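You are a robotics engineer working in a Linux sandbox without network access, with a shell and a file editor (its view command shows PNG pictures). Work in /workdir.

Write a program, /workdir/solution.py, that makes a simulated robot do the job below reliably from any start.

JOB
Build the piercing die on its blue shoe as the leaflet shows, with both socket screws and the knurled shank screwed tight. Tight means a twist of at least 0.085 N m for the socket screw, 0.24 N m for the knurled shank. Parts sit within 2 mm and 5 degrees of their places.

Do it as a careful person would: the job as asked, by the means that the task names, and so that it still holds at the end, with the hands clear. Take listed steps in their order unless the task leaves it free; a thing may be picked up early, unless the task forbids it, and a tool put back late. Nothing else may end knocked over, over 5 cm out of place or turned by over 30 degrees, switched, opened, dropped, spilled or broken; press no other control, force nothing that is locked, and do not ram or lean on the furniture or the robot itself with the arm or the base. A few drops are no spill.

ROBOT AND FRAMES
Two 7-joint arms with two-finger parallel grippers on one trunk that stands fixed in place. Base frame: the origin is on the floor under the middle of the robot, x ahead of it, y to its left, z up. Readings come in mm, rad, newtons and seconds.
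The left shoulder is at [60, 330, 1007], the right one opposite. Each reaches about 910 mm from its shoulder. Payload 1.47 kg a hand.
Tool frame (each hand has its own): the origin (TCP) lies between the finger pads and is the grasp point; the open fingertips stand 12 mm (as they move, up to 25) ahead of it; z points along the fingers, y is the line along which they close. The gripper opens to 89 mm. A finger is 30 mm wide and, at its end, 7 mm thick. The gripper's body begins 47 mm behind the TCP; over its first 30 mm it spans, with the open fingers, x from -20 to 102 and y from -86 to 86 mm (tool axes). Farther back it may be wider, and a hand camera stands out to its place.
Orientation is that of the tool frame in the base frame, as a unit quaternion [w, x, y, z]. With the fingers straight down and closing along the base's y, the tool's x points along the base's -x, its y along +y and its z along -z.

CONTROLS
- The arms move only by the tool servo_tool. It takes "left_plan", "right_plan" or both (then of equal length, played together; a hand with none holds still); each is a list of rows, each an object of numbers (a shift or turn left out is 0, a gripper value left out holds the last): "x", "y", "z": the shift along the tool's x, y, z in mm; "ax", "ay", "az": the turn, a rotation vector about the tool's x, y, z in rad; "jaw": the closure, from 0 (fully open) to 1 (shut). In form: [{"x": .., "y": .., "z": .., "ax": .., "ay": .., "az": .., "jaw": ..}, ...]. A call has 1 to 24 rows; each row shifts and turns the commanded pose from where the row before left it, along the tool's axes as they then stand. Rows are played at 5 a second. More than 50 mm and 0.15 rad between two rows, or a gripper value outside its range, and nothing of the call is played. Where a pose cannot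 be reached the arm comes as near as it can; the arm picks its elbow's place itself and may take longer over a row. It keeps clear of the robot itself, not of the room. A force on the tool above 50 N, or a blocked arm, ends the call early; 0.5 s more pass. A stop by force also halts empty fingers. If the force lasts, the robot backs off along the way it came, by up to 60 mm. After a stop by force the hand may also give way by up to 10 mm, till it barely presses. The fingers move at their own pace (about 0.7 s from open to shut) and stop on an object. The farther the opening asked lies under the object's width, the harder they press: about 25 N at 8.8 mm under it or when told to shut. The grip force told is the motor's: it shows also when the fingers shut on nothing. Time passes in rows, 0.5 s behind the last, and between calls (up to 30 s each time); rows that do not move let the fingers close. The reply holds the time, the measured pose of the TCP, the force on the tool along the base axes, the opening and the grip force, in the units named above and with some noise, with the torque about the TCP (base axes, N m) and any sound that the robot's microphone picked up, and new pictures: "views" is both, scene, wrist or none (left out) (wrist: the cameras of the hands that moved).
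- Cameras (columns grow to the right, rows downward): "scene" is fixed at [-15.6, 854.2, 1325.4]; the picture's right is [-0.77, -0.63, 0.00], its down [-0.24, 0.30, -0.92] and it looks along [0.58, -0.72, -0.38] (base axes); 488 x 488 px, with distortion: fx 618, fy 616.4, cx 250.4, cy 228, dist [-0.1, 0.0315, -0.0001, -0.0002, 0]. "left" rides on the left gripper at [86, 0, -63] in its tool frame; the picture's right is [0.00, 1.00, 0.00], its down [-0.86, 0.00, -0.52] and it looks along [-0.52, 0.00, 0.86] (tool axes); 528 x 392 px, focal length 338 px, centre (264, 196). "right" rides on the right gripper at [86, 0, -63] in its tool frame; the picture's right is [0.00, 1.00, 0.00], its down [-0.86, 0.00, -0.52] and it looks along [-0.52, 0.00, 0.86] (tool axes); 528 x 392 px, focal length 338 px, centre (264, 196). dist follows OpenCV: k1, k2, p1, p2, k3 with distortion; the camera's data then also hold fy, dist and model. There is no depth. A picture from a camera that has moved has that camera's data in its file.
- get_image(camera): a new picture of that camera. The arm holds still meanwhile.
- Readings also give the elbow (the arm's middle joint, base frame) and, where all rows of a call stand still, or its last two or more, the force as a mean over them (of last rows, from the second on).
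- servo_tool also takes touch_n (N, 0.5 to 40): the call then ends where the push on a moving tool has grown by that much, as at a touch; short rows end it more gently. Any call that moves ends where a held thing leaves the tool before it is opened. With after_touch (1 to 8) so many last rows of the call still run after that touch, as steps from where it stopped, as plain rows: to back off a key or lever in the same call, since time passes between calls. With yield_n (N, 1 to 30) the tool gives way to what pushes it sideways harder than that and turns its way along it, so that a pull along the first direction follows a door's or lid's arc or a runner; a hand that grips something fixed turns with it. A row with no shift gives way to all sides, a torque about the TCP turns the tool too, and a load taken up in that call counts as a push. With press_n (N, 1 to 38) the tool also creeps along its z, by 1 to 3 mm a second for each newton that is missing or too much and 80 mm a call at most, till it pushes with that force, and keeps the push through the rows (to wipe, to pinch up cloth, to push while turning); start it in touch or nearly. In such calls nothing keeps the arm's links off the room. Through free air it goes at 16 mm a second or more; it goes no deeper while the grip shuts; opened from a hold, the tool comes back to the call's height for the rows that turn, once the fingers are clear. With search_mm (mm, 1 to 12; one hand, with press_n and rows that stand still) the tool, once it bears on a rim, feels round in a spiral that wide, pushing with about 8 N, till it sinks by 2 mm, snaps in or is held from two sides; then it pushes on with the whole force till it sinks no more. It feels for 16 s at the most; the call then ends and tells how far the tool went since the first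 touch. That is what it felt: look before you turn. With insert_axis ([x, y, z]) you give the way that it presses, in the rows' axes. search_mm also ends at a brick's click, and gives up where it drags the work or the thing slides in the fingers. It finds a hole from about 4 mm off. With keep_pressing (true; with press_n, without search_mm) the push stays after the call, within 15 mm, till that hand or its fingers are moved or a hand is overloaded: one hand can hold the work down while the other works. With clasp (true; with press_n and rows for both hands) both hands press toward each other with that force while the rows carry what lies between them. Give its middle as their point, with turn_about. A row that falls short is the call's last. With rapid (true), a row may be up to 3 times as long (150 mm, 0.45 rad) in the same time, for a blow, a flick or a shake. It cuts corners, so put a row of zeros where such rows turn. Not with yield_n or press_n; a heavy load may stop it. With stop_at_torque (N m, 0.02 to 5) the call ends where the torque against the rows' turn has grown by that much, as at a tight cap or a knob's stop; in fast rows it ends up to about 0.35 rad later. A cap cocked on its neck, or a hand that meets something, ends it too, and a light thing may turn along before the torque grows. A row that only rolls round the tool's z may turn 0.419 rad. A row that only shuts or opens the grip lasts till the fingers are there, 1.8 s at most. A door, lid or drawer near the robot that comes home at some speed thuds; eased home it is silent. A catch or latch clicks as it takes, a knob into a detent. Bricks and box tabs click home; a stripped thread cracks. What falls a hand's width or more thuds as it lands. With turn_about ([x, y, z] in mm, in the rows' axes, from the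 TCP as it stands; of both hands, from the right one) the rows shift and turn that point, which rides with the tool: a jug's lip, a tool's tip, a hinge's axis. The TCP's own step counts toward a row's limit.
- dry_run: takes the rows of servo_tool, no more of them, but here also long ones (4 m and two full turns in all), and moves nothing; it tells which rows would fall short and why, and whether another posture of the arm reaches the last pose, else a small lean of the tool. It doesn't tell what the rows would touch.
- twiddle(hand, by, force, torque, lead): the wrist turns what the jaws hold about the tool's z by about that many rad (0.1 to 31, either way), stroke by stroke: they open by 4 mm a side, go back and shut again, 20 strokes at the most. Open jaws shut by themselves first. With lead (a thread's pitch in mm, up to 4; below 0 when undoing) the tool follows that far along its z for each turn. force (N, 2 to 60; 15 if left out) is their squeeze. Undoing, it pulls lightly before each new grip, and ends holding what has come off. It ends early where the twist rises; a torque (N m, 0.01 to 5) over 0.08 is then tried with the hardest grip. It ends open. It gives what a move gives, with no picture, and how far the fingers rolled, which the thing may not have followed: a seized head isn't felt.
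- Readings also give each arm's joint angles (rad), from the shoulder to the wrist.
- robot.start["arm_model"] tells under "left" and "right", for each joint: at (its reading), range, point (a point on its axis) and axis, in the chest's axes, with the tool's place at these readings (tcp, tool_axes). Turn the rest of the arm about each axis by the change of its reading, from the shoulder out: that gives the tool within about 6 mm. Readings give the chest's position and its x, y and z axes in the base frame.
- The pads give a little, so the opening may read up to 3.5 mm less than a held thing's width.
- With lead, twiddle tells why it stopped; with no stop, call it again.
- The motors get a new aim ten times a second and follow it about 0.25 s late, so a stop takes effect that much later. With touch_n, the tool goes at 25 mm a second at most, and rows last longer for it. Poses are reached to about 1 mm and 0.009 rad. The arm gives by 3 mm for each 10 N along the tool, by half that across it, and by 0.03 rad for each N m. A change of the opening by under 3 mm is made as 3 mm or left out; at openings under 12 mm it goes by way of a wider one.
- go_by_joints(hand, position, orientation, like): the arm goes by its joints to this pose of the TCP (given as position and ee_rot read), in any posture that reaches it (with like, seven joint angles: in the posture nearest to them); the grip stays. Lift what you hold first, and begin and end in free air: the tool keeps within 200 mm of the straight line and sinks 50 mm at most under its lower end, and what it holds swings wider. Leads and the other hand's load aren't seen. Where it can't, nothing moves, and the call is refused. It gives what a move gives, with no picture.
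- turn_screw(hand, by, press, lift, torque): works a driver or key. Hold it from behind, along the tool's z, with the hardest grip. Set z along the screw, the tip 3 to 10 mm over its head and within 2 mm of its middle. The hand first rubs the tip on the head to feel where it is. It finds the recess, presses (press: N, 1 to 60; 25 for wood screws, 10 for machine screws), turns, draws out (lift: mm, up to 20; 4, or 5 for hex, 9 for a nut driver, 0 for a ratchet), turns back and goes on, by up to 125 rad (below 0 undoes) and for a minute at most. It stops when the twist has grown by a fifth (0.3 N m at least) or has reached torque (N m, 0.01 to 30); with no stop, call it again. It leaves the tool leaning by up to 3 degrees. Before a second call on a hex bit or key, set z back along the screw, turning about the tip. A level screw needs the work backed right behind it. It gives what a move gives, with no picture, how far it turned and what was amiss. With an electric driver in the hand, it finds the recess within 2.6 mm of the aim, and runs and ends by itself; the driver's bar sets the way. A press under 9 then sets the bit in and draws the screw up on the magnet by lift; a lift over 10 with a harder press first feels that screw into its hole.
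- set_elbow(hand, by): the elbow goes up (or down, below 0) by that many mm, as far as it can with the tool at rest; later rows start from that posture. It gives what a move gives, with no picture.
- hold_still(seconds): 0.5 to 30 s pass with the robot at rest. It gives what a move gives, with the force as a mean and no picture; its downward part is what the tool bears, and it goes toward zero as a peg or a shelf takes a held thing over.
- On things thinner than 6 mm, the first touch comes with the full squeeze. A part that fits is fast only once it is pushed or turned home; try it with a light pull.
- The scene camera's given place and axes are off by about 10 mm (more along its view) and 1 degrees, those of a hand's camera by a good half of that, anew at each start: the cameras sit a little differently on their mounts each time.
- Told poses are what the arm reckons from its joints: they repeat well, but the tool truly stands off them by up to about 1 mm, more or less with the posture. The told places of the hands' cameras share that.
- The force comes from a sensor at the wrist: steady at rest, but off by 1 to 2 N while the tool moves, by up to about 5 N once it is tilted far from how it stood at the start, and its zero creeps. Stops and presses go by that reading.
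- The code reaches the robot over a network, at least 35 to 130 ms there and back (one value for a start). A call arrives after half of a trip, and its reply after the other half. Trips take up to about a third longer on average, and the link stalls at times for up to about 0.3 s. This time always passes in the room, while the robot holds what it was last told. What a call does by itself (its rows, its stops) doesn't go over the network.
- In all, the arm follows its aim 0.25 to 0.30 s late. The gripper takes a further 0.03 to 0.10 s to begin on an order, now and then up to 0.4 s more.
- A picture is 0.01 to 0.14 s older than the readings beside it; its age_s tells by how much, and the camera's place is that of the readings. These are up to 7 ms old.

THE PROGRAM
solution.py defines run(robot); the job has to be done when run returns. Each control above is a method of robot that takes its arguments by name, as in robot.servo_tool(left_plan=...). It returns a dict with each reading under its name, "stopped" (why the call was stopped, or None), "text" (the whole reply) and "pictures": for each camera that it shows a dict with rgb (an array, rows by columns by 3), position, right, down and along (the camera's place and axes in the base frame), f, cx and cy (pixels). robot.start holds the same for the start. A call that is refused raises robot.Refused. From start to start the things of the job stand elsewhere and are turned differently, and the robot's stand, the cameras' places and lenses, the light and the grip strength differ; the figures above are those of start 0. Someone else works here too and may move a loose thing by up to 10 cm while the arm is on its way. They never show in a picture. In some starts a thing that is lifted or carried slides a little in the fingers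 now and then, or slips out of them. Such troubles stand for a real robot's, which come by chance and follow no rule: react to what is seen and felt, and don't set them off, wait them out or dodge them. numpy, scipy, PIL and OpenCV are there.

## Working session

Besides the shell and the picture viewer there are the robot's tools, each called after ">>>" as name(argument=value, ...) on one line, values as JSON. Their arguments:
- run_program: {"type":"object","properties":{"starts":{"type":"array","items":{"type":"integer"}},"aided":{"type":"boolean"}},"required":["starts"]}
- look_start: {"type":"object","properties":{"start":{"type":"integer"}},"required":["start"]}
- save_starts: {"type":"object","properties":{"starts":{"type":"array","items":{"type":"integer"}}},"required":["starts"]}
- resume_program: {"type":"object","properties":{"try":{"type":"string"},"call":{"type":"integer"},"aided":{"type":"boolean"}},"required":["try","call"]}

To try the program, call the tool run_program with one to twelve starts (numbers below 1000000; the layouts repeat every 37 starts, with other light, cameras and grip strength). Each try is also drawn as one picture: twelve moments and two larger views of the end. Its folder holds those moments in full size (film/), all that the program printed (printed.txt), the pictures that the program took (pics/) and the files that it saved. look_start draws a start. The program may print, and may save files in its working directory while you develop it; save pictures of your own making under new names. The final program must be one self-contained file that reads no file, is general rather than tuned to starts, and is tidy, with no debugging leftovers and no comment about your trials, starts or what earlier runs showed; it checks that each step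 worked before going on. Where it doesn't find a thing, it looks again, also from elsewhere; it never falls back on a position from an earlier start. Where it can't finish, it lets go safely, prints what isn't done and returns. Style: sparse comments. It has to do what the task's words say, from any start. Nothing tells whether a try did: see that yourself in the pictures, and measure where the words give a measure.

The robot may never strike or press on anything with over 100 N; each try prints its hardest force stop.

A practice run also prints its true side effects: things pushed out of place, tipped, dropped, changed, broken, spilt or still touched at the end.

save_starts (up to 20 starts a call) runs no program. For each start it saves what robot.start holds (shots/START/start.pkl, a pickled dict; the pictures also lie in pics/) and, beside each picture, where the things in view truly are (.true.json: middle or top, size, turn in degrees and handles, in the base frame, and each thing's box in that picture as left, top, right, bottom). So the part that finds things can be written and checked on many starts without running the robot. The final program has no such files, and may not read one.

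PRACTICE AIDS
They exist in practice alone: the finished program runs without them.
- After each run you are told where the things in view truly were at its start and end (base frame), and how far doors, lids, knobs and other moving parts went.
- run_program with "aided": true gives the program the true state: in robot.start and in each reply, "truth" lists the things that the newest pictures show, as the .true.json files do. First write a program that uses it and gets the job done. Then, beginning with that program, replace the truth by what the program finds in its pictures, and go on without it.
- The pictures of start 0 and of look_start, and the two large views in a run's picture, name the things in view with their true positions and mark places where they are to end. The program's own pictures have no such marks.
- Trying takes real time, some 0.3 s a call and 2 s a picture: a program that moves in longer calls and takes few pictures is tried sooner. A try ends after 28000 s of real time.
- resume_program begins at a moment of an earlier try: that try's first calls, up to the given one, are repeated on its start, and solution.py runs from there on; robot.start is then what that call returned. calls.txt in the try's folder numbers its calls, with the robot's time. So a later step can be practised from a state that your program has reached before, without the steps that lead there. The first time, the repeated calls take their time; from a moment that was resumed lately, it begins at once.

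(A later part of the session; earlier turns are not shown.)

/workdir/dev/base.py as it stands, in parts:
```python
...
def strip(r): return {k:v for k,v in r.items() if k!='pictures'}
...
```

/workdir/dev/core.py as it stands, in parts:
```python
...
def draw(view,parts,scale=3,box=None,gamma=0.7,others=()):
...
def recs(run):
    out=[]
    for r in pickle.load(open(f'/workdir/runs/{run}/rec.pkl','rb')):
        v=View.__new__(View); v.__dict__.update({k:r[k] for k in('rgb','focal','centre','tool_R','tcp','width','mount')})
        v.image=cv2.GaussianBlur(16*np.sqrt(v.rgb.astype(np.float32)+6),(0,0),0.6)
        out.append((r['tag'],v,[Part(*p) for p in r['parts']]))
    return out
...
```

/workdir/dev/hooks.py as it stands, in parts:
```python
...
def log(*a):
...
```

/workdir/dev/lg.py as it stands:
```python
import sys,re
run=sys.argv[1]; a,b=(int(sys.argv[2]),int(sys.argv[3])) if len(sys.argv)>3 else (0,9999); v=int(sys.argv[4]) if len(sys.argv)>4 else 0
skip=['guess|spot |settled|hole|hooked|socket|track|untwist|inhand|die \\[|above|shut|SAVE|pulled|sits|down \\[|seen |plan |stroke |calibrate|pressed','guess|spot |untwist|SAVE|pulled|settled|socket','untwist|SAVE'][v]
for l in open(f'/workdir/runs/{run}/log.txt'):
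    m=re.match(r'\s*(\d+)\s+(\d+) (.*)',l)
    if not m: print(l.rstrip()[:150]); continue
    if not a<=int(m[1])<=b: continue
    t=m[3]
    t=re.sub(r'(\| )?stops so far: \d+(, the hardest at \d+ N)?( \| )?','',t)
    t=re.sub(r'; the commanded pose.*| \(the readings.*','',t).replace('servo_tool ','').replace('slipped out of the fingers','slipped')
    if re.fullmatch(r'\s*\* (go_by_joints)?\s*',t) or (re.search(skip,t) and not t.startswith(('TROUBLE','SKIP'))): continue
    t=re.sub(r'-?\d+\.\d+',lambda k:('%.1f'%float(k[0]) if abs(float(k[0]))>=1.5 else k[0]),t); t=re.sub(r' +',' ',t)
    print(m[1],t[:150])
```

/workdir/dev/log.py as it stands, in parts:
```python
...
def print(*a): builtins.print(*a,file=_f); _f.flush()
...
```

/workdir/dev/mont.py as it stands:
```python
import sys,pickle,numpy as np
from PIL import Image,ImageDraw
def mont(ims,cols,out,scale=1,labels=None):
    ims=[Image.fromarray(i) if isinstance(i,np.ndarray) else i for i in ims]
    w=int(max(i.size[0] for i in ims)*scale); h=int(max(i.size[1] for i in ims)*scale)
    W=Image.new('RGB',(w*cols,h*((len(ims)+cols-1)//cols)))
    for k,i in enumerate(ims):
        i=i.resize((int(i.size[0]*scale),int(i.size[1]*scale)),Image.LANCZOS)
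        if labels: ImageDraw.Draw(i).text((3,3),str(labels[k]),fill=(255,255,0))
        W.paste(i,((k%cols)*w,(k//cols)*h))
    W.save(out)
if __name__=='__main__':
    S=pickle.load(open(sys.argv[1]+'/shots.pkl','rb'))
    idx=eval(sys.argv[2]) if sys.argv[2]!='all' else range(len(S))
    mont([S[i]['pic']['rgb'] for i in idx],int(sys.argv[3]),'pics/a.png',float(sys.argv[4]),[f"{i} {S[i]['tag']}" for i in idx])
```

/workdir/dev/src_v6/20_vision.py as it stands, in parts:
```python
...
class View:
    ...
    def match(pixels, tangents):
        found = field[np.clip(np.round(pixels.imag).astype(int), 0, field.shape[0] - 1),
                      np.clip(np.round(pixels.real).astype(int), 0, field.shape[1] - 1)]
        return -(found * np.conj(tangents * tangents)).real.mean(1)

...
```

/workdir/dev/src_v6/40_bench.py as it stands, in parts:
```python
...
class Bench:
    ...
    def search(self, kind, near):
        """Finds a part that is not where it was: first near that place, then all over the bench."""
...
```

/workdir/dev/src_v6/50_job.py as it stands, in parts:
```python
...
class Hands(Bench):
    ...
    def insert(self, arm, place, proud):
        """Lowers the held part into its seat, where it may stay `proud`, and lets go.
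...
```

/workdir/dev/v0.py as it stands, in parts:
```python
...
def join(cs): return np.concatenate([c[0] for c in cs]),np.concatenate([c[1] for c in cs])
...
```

>>> run_program(starts=[53,54,55,56])

```text
start 53: the program ran to its end; ended at 1059 s after 409 calls; force stops 0; side effects: none; picture: runs/023_start53/film.png
truly, at the start (base frame, mm): die block middle [571.0, 143.0, 747.0], turned -70.0 degrees; stripper bridge middle [556.0, -299.0, 746.0], turned -87.0 degrees; punch plate middle [853.0, 74.0, 758.0], turned -82.0 degrees; backing plate middle [828.0, -206.0, 757.0], turned -81.0 degrees; guide pillar middle [747.0, 253.0, 796.0], turned -88.0 degrees; die spring middle [533.0, -50.0, 765.0], turned -113.0 degrees; steel dowel middle [687.0, 256.0, 768.0], turned -88.0 degrees; die bush middle [679.0, 105.0, 747.0], turned -76.0 degrees; piercing punch middle [655.0, -279.0, 765.0], turned -87.0 degrees; guide pillar middle [749.0, 173.0, 796.0], turned -88.0 degrees; die spring middle [522.0, -112.0, 765.0], turned -85.0 degrees; steel dowel middle [688.0, 211.0, 768.0], turned -88.0 degrees; die bush middle [565.0, -111.0, 747.0], turned -117.0 degrees; piercing punch middle [657.0, -324.0, 765.0], turned -87.0 degrees; socket screw middle [660.0, -368.0, 765.0], turned -87.0 degrees; socket screw middle [720.0, -365.0, 765.0], turned -87.0 degrees
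truly, at the end (base frame, mm): die block middle [710.0, -49.0, 769.0], turned -90.0 degrees; stripper bridge middle [710.0, -50.0, 783.0], turned -90.0 degrees; punch plate middle [710.0, -49.0, 817.0], turned -91.0 degrees; backing plate middle [710.0, -49.0, 826.0], turned -91.0 degrees; guide pillar middle [710.0, 35.0, 796.0], turned -92.0 degrees; die spring middle [709.0, -135.0, 787.0], turned -113.0 degrees; guide pillar middle [709.0, -135.0, 796.0], turned -30.0 degrees; die spring middle [710.0, 36.0, 787.0], turned -84.0 degrees; knurled shank middle [710.0, -49.0, 848.0], turned -97.0 degrees; hex key middle [715.0, -290.0, 802.0], turned -87.0 degrees; pin block middle [687.0, -322.0, 767.0], turned -87.0 degrees; pin block middle [716.0, 212.0, 751.0], turned -88.0 degrees; plate rest middle [828.0, -209.0, 746.0], turned -81.0 degrees

start 54: the program ran to its end; ended at 1056 s after 439 calls; force stops 0; side effects: none; picture: runs/023_start54/film.png
truly, at the start (base frame, mm): die block middle [575.0, 206.0, 747.0], turned -76.0 degrees; stripper bridge middle [562.0, -279.0, 746.0], turned -64.0 degrees; punch plate middle [872.0, 82.0, 758.0], turned -100.0 degrees; backing plate middle [853.0, -161.0, 757.0], turned -61.0 degrees; guide pillar middle [737.0, 226.0, 796.0], turned -101.0 degrees; die spring middle [555.0, -34.0, 765.0], turned -69.0 degrees; steel dowel middle [679.0, 242.0, 768.0], turned -101.0 degrees; die bush middle [610.0, 36.0, 747.0], turned -60.0 degrees; piercing punch middle [673.0, -231.0, 765.0], turned -98.0 degrees; guide pillar middle [722.0, 147.0, 796.0], turned -101.0 degrees; die spring middle [556.0, -139.0, 765.0], turned -122.0 degrees; steel dowel middle [671.0, 197.0, 768.0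], turned -101.0 degrees; die bush middle [633.0, -138.0, 747.0], turned -78.0 degrees; piercing punch middle [667.0, -275.0, 765.0], turned -98.0 degrees; socket screw middle [661.0, -320.0, 765.0], turned -98.0 degrees; socket screw middle [720.0, -328.0, 765.0], turned -98.0 degrees
truly, at the end (base frame, mm): die block middle [710.0, -50.0, 769.0], turned -90.0 degrees; stripper bridge middle [710.0, -50.0, 783.0], turned 91.0 degrees; punch plate middle [710.0, -50.0, 817.0], turned -91.0 degrees; backing plate middle [710.0, -50.0, 826.0], turned 89.0 degrees; guide pillar middle [711.0, 35.0, 796.0], turned -104.0 degrees; die spring middle [709.0, -136.0, 787.0], turned -70.0 degrees; guide pillar middle [709.0, -135.0, 796.0], turned -121.0 degrees; die spring middle [710.0, 36.0, 787.0], turned -122.0 degrees; steel dowel middle [722.0, -96.0, 768.0], turned -101.0 degrees; socket screw middle [722.0, -4.0, 776.0], turned -123.0 degrees; knurled shank middle [710.0, -50.0, 848.0], turned -116.0 degrees; hex key middle [730.0, -254.0, 802.0], turned -98.0 degrees; pin block middle [696.0, -279.0, 767.0], turned -98.0 degrees; pin block middle [700.0, 192.0, 751.0], turned -101.0 degrees

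start 55: the program ran to its end; ended at 1049 s after 424 calls; force stops 0; side effects: none; picture: runs/023_start55/film.png
truly, at the start (base frame, mm): die block middle [575.0, 198.0, 747.0], turned -79.0 degrees; stripper bridge middle [598.0, -246.0, 746.0], turned -100.0 degrees; punch plate middle [868.0, 57.0, 758.0], turned -91.0 degrees; backing plate middle [855.0, -199.0, 757.0], turned -97.0 degrees; guide pillar middle [724.0, 192.0, 796.0], turned -91.0 degrees; die spring middle [554.0, 28.0, 765.0], turned -80.0 degrees; steel dowel middle [664.0, 197.0, 768.0], turned -91.0 degrees; die bush middle [612.0, 45.0, 747.0], turned -105.0 degrees; piercing punch middle [713.0, -239.0, 765.0], turned -97.0 degrees; guide pillar middle [723.0, 112.0, 796.0], turned -91.0 degrees; die spring middle [541.0, -50.0, 765.0], turned -69.0 degrees; steel dowel middle [664.0, 152.0, 768.0], turned -91.0 degrees; die bush middle [630.0, -114.0, 747.0], turned -77.0 degrees; piercing punch middle [707.0, -284.0, 765.0], turned -97.0 degrees; socket screw middle [702.0, -329.0, 765.0], turned -97.0 degrees; socket screw middle [761.0, -336.0, 765.0], turned -97.0 degrees
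truly, at the end (base frame, mm): die block middle [710.0, -49.0, 769.0], turned -90.0 degrees; stripper bridge middle [710.0, -50.0, 783.0], turned -89.0 degrees; punch plate middle [710.0, -50.0, 817.0], turned -90.0 degrees; backing plate middle [710.0, -50.0, 826.0], turned -90.0 degrees; guide pillar middle [710.0, 35.0, 796.0], turned -90.0 degrees; die spring middle [710.0, 35.0, 787.0], turned -80.0 degrees; piercing punch middle [711.0, -31.0, 803.0], turned -81.0 degrees; guide pillar middle [710.0, -135.0, 796.0], turned -105.0 degrees; die spring middle [711.0, -135.0, 787.0], turned -68.0 degrees; socket screw middle [722.0, -4.0, 776.0], turned -98.0 degrees; knurled shank middle [710.0, -50.0, 848.0], turned -96.0 degrees; hex key middle [771.0, -262.0, 802.0], turned -97.0 degrees; pin block middle [737.0, -288.0, 767.0], turned -97.0 degrees; pin block middle [693.0, 152.0, 751.0], turned -90.0 degrees; plate rest middle [851.0, -223.0, 746.0], turned -96.0 degrees

start 56: the program ran to its end; ended at 1230 s after 509 calls; force stops 0; side effects: none; picture: runs/023_start56/film.png
truly, at the start (base frame, mm): die block middle [567.0, 145.0, 747.0], turned -113.0 degrees; stripper bridge middle [573.0, -304.0, 746.0], turned -101.0 degrees; punch plate middle [855.0, 69.0, 758.0], turned -100.0 degrees; backing plate middle [840.0, -170.0, 757.0], turned -97.0 degrees; guide pillar middle [712.0, 261.0, 796.0], turned -83.0 degrees; die spring middle [550.0, -91.0, 765.0], turned -66.0 degrees; steel dowel middle [652.0, 259.0, 768.0], turned -83.0 degrees; die bush middle [617.0, 42.0, 747.0], turned -70.0 degrees; piercing punch middle [646.0, -248.0, 765.0], turned -87.0 degrees; guide pillar middle [721.0, 182.0, 796.0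], turned -83.0 degrees; die spring middle [565.0, -156.0, 765.0], turned -101.0 degrees; steel dowel middle [657.0, 215.0, 768.0], turned -83.0 degrees; die bush middle [612.0, -173.0, 747.0], turned -81.0 degrees; piercing punch middle [649.0, -293.0, 765.0], turned -87.0 degrees; socket screw middle [651.0, -338.0, 765.0], turned -87.0 degrees; socket screw middle [711.0, -335.0, 765.0], turned -87.0 degrees
truly, at the end (base frame, mm): die block middle [710.0, -50.0, 769.0], turned -90.0 degrees; stripper bridge middle [710.0, -49.0, 783.0], turned -90.0 degrees; punch plate middle [710.0, -50.0, 817.0], turned -90.0 degrees; backing plate middle [710.0, -50.0, 826.0], turned -90.0 degrees; die spring middle [709.0, -135.0, 787.0], turned -66.0 degrees; piercing punch middle [710.0, -31.0, 803.0], turned -101.0 degrees; guide pillar middle [710.0, -135.0, 796.0], turned -103.0 degrees; piercing punch middle [710.0, -69.0, 803.0], turned 57.0 degrees; socket screw middle [698.0, -96.0, 776.0], turned -95.0 degrees; knurled shank middle [710.0, -50.0, 848.0], turned -95.0 degrees; pin block middle [678.0, -291.0, 767.0], turned -87.0 degrees; pin block middle [686.0, 218.0, 751.0], turned -83.0 degrees; plate rest middle [838.0, -187.0, 746.0], turned -100.0 degrees
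```

```bash
cd /workdir/dev; cat > brief.py <<'E'
import sys,re
# one line per step: only what departs from a plain first-shot success
for run in sys.argv[1:]:
    print('==',run); out=[]
    for l in open(f'/workdir/runs/{run}/log.txt'):
        m=re.match(r'\s*(\d+)\s+(\d+) (.*)',l)
        if not m: out.append(l.rstrip()[:150]); continue
        t=re.sub(r'T\[.*|#\d+','',m[3]).strip(); n=[float(x) for x in re.findall(r'-?\d+\.?\d*',t)]; w=t.split()[0] if t else ''
        if w=='plan': k=' '.join(t.split()[1:3]); out.append(f'\n{m[1]} {k}'+(' LOW '+t if len(n)>1 and min(n[-2:])<3 or 'none' in t else ''))
        elif w=='dab' and 'False' in t: out.append('d')
        elif w=='search': out.append('S[%.1f %.1f %.1f]'%tuple(n[:3]))
        elif w=='inhand' and (abs(n[2])>2 or abs(n[3])>2 or n[4]<0.5): out.append('H[%.1f %.1f° %.2f]'%tuple(n[2:5]))
        elif w=='die' and (max(map(abs,n[:3]))>1.5 or n[4]<0.5): out.append('D[%.1f %.1f %.1f %.2f]'%(*n[:3],n[4]))
        elif w=='pressed' and n[2]>1.2: out.append('P%.1f'%n[2])
        elif w=='wiggled': out.append('W%.1f'%n[2])
        elif w=='pinched': out.append('p')
        elif w=='sits': out.append('s%.2f'%n[3]+(' z%.1f'%n[2] if abs(n[2])>2 else ''))
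        elif w=='strokes': out.append('\n  '+t)
        elif w=='stroke': out.append('%d%s'%(n[4],'T' if 'True' in t else '') if 'True' in t else '.')
        elif w in('TROUBLE','slide','vain','found','rest','refused','tow','end') or w=='pulled' and 'False' in t: out.append('|'+re.sub(r' +',' ',t)[:90]+'|')
        elif w=='*' and re.search('limit|blocked|left the tool|reach|thud|sound',t): out.append('<'+re.sub(r'.*stopped in','',t)[:70]+'>')
    print(' '.join(out))
E
python3 brief.py 023_start53 023_start54 023_start55 023_start56 | tr '\n' '~' | sed -E 's/~([0-9]+ )/ ; \1/g; s/ (left|right)//g' | tr '~' '\n'
```

```text
== 023_start53
|tow backing plate 1 10 28 51 [ 768.46 -441.58 739.78] -115| |found backing plate [ 757.11 -436. 743.78] [0. 0. 1.] -105.4| |found rest [ 828.09 -206.88 746.28] [0. 0. 1.] -170.2| |rest [-0.41 -1.4 0. ] 1|  ; 32 dowel s0.61 z-2.2  ; 44 dowel s0.68  ; 56 die block s0.74  ; 68 bush s0.82  ; 82 bush s0.69  ; 96 stripper s0.79  ; 107 screw s0.43  ; 120 screw s0.73 
  strokes 60.0 14 . . . . . . . . . . . 96T 40T 39T 
  strokes 90.0 10 . . . . . . . 175T 0T 0T 
  strokes 60.0 14 34T 37T 
  strokes 90.0 10 0T 1T  ; 209 pillar H[-3.4 0.8° 0.61] s0.65  ; 222 pillar H[1.8 0.7° 0.38] S[4.1 -2.3 34.0] H[3.5 9.3° 0.51] S[-13.2 7.2 -39.5] |TROUBLE the pillar does not go in| |found pillar [541.69 48.25 748.78] [ 0.88 -0.48 0. ] 0.0|  ; 244 pillar s0.66  ; 259 spring H[-2.5 -1.1° 0.70] s0.76  ; 278 spring s0.67 z-2.2 |tow punch plate 1 10 31 0 [796.89 335.02 739.78] 117| |found punch plate [777.37 329.09 744.78] [0. 0. 1.] -76.4|  ; 301 punch plate H[-6.4 1.0° 0.76] s0.81 |found rest [850.08 86.4 746.28] [0. 0. 1.] -174.7| |rest [-2.37 12.53 0. ] -3|  ; 319 punch H[-0.9 2.2° 0.62] s0.50  ; 337 punch H[-0.2 3.0° 0.63] d s0.69  ; 353 backing plate s0.90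  ; 367 shank s0.47 
  strokes 75.0 7 . . . . . . . . . 98T 6T 6T |end real 4338.76 cpu 60.84|
== 023_start54
|tow backing plate 1 7.8 43 30 [ 738.61 -529.58 740.09] -114| |found backing plate [ 723.38 -522.23 744.09] [0. 0. 1.] -104.0| |found rest [ 853.13 -161.43 746.59] [0. 0. 1.] -153.2| |rest [-0.27 -0.05 0. ] -3|  ; 33 dowel s0.72  ; 46 dowel s0.51  ; 57 die block D[-0.3 1.7 -0.0 0.96] s0.91  ; 69 bush D[0.4 -2.0 0.2 0.82] S[-0.2 -0.1 8.7] s0.78  ; 84 bush D[-0.4 1.7 -0.2 0.84] S[-0.1 -0.3 7.7] s0.73  ; 103 stripper s0.88  ; 115 screw s0.73  ; 127 screw s0.78 
  strokes 60.0 14 . . . . . . . . . . . . 2T 6T 8T 
  strokes 90.0 10 . . . . . . . . 6T 10T 13T 
  strokes 60.0 14 6T 9T 
  strokes 90.0 10 14T 14T  ; 222 pillar s0.65  ; 237 pillar s0.68  ; 249 spring s0.69  ; 261 spring s0.35 |tow punch plate 1 10 25 1 [803.2 279.88 740.09] 117| |found punch plate [788. 270.94 745.09] [0. 0. 1.] -75.0| |tow punch plate 1 7.4 4 2 [780.22 299.92 740.09] 105| |found punch plate [782.48 296.42 745.09] [0. 0. 1.] -75.0|  ; 298 punch plate s0.76 |found rest [867.08 157.6 746.59] [0. 0. 1.] -167.5| |rest [-5.62 76.54 0. ] 23|  ; 316 rest |found rest [871.4 75.47 746.59] [0. 0. 1.] -10.0| |rest [-1.29 -5.58 0. ] 0|  ; 328 punch P4.2 p p s0.72  ; 354 punch d d d P4.3 p p s0.69  ; 385 backing plate s0.90  ; 399 shank s0.57 
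  strokes 75.0 7 . . . . . . . . . 110T 5T 1T |end real 4227.51 cpu 69.39|
== 023_start55
|tow backing plate -1 10 4 15 [ 850.93 -229.11 752.46] -97| |found backing plate [ 853.37 -229.51 754.88] [-0.11 0.02 0.99] -96.6| |tow backing plate 1 9.3 34 49 [ 745.86 -525.33 739.46] -118| |found backing plate [ 737.96 -520.9 743.46] [0. 0. 1.] -112.2| |found rest [ 851.96 -221.37 745.96] [0. 0. 1.] -5.8| |rest [ -2.71 -22.02 0. ] 1|  ; 40 dowel s0.70  ; 52 dowel s0.68  ; 63 die block s0.87  ; 75 bush s0.81  ; 89 bush s0.77  ; 103 stripper s0.91  ; 114 screw s0.66  ; 127 screw s0.85 
  strokes 60.0 14 . . . . . . . . . . . 97T 41T 42T 43T 43T 43T 44T 44T 43T 46T 2T 45T 46T 1T 1T 
  strokes 90.0 10 . . . . . . . 175T 1T 0T 
  strokes 60.0 14 44T 1T 0T 
  strokes 90.0 10 0T 1T  ; 241 pillar s0.66  ; 255 pillar s0.73  ; 269 spring H[-2.1 -0.1° 0.85] s0.40  ; 281 spring s0.38 |tow punch plate 1 10 28 -1 [807.9 287.32 739.46] 118| |found punch plate [800.12 283.67 757.72] [-0.01 -0. 1. ] -66.7|  ; 304 punch plate s0.80 |found rest [799.21 282.47 745.96] [0. 0. 1.] -156.7| |rest [-69.12 224.86 0. ] 25|  ; 323 rest |found rest [866.77 56.86 745.96] [0. 0. 1.] 178.7| |rest [-1.55 -0.74 0. ] 0|  ; 335 punch d s0.92  ; 352 punch d s0.67  ; 369 backing plate s0.83  ; 382 shank s0.47 
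  strokes 75.0 7 . . . . . . . . . 100T 2T 4T |end real 4196.75 cpu 79.41|
== 023_start56
|tow backing plate 1 10 25 54 [ 777.73 -388.88 740.32] -113| |found backing plate [ 768.76 -384.85 744.32] [0. 0. 1.] -106.6| |found rest [ 839.45 -184.67 746.82] [0. 0. 1.] -9.4| |rest [ -1.49 -15.22 0. ] -3|  ; 32 dowel s0.73  ; 44 dowel s0.72  ; 58 die block |found die block [536.11 231.72 747.82] [0. 0. 1.] -115.2|  ; 67 die block s0.93  ; 80 bush s0.83  ; 95 bush s0.70  ; 109 stripper s0.99  ; 120 screw H[3.0 -0.2° 0.74] s0.82  ; 132 screw H[2.5 -2.4° 0.74] s0.83 
  strokes 60.0 14 . . . 91T . . . . . . . . 50T 1T 1T 
  strokes 90.0 10 . . . . . . . 172T 0T 0T 
  strokes 60.0 14 51T 2T 1T 
  strokes 90.0 10 1T 1T  ; 224 pillar s0.65  ; 236 pillar s0.74  ; 247 spring H[-1.5 -3.6° 0.74] s0.74  ; 261 spring s0.47 |tow punch plate 1 10 28 0 [802.5 306.8 740.32] 114| |found punch plate [784.03 301.89 754.02] [-0.07 0.06 1. ] -78.0|  ; 287 punch plate s0.71 |found rest [839.38 181.91 746.82] [0. 0. 1.] -169.0| |rest [-16.58 112.79 0. ] 21|  ; 305 rest |found rest [857.12 69.06 746.82] [0. 0. 1.] -10.2| |rest [ 1.16 -0.07 0. ] 0|  ; 317 punch s0.72  ; 332 punch H[1.6 28.6° 0.88] d d d d d d d d d d d d d d d d d d d d d d d d d d d d d d d d d d d d |TROUBLE the punch does not go in| |found punch [ 553.37 -143.3 746.47] [-0.96 -0.29 0.06] -163.4|  ; 428 punch H[2.2 -1.0° 0.81] d d s0.89  ; 452 backing plate D[-0.6 0.6 -0.0 0.49] s0.83  ; 468 shank H[2.2 -0.6° 0.69] s0.58 
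  strokes 75.0 12 . . . . . . . . . 97T 3T 5T |end real 5057.39 cpu 71.66|
```

View /workdir/runs/023_start56/film.png

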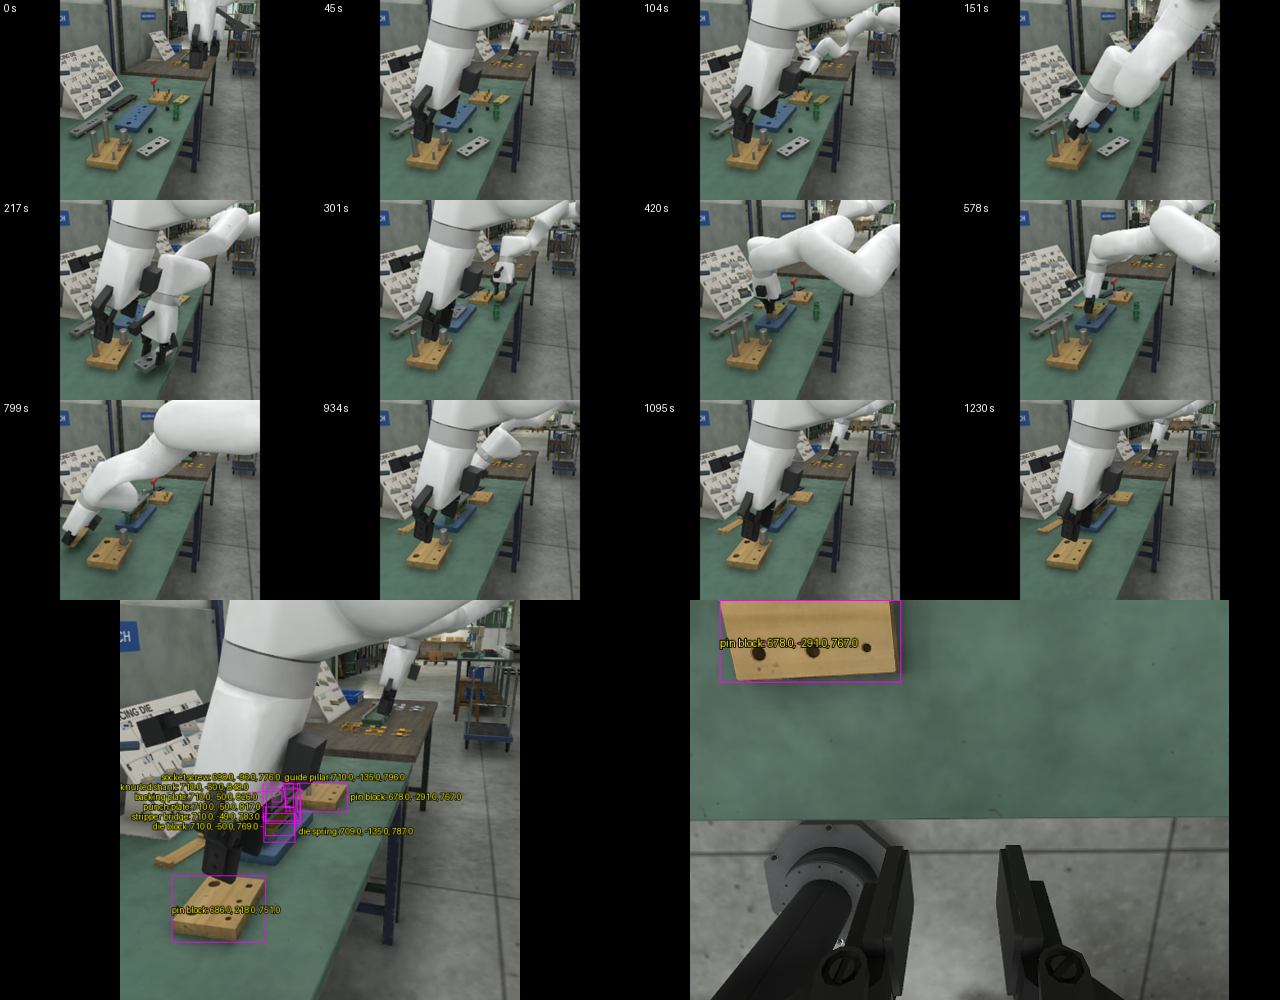

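```bash
cd /workdir/dev; python3 lg.py 023_start53 222 244 2 | grep -vE "guess|spot |socket" | cut -c1-150; python3 lg.py 023_start56 332 416 2 | grep -vE "guess|spot |socket" | awk '!/dab/ || ++n%6==1' | cut -c1-150; cat > /tmp/s2.py <<'E'
import sys; sys.path.insert(0,'/workdir/dev')
from core import *
import re
ims=[];names=[]
for run,a,b in (('023_start53',222,240),('023_start56',332,412)):
    R=recs(run)
    for l in open(f'/workdir/runs/{run}/log.txt'):
        m=re.match(r'\s*(\d+)\s+\d+ (inhand|seen).*#(\d+)',l)
        if m and a<=int(m[1])<=b:
            i=int(m[3]); ims.append(draw(R[i][1],R[i][2],2,(R[i][2][0].middle,95,120))); names.append(run[-2:]+' '+m[2]+m[3])
mont(ims,3,'/workdir/pics/a.png',1,names)
E
python3 /tmp/s2.py
```

```text
222 sits [ 0.27 -0.1 -1.8] 0.65 T[] #46
222 plan pillar left 25 -13 0.0 11.0 11.0 
223 seen pillar [0.78 0.66 0. ] 0.0 score 0.74 #47
226 shut 17.7 27.4 [-0.2 -0.5 0.8] [ 0.52 -0.05 0.24] 
228 inhand [-0.69 -0. 1.8] 0.67 0.38 #48
228 die [ 0.51 -0.32 0.05] -0.18 score 0.76 #49
229 above [ 3.5 -1.6 34.8] entry 16.0 early 0.0 merit 12.4 
230 down [ 4.5 -2.0 34.5] [ 0.3 -0.6 1.2] 
231  * the left tool went since the first touch: [0.5, 0.8, -0.7] 
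231 search [ 4.1 -2.3 34.0] [-1.3 -1.7 6.5] 
233 inhand [-11.6 0. 3.5] 9.3 0.51 #50
233 die [-0.03 -0. -0.02] 0.03 score 0.77 #51
234 above [ 2.8 0.69 33.6] entry 16.0 early 0.0 merit 11.0 
235 down [ 3.5 0.64 32.1] [ 0.1 -0.1 -0.9] 
236  * the left tool went since the first touch: [-6.6, 2.4, -72.2] | stopped in row 2 (left hand): it sank and bears again, or is held from two sides
236 search [-13.2 7.2 -39.5] [-0.2 -0.6 1.9] 
237 TROUBLE the pillar does not go in 
244 found pillar [541.7 48.2 748.8] [ 0.88 -0.48 0. ] 0.0 T[] 
244 plan pillar right 75 -29 1 10.5 10.8 
332 sits [0.03 0.08 1.32] 0.72 T[] #84
332 plan punch right 12 3 0.0 11.0 9.7 
333 seen punch [-0.59 -0.33 0. ] 0.0 score 0.66 #85
336 shut 14.1 27.7 [0.7 0.1 0.8] [ 0.58 -0.23 0.98] 
338 inhand [-18.8 -0. 1.6 ] 28.6 0.88 #86
338 die [ 0. -0.31 0.4 ] 0.02 score 0.78 #87
340 above [ 0.13 -0.05 41.3] entry 38.0 early 8.8 merit 9.8 
341 dab 0 False [ 0.16 0.08 32.9] [1.2 0. 1.4] 
353 dab 6 False [-2.2 -0.02 32.7] [1. 0.5 0.9] 
365 dab 12 False [ 0.49 -2.2 32.5] [0.7 0.6 1.3] 
377 inhand [-0.18 0. 1.5] 0.31 0.76 #88
377 die [ 0.01 -0.2 0.3 ] -0.18 score 0.82 #89
381 above [-0.39 0.14 40.8] entry 38.0 early 10.3 merit 11.2 
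382 dab 0 False [ 0.06 0.17 33.8 ] [0.9 0.2 1.3] 
394 dab 6 False [-2.7 0.49 33.9] [0.6 0.5 1.3] 
406 dab 12 False [ 0.12 -3.2 33.6] [1.1 0.2 1.2] 
```

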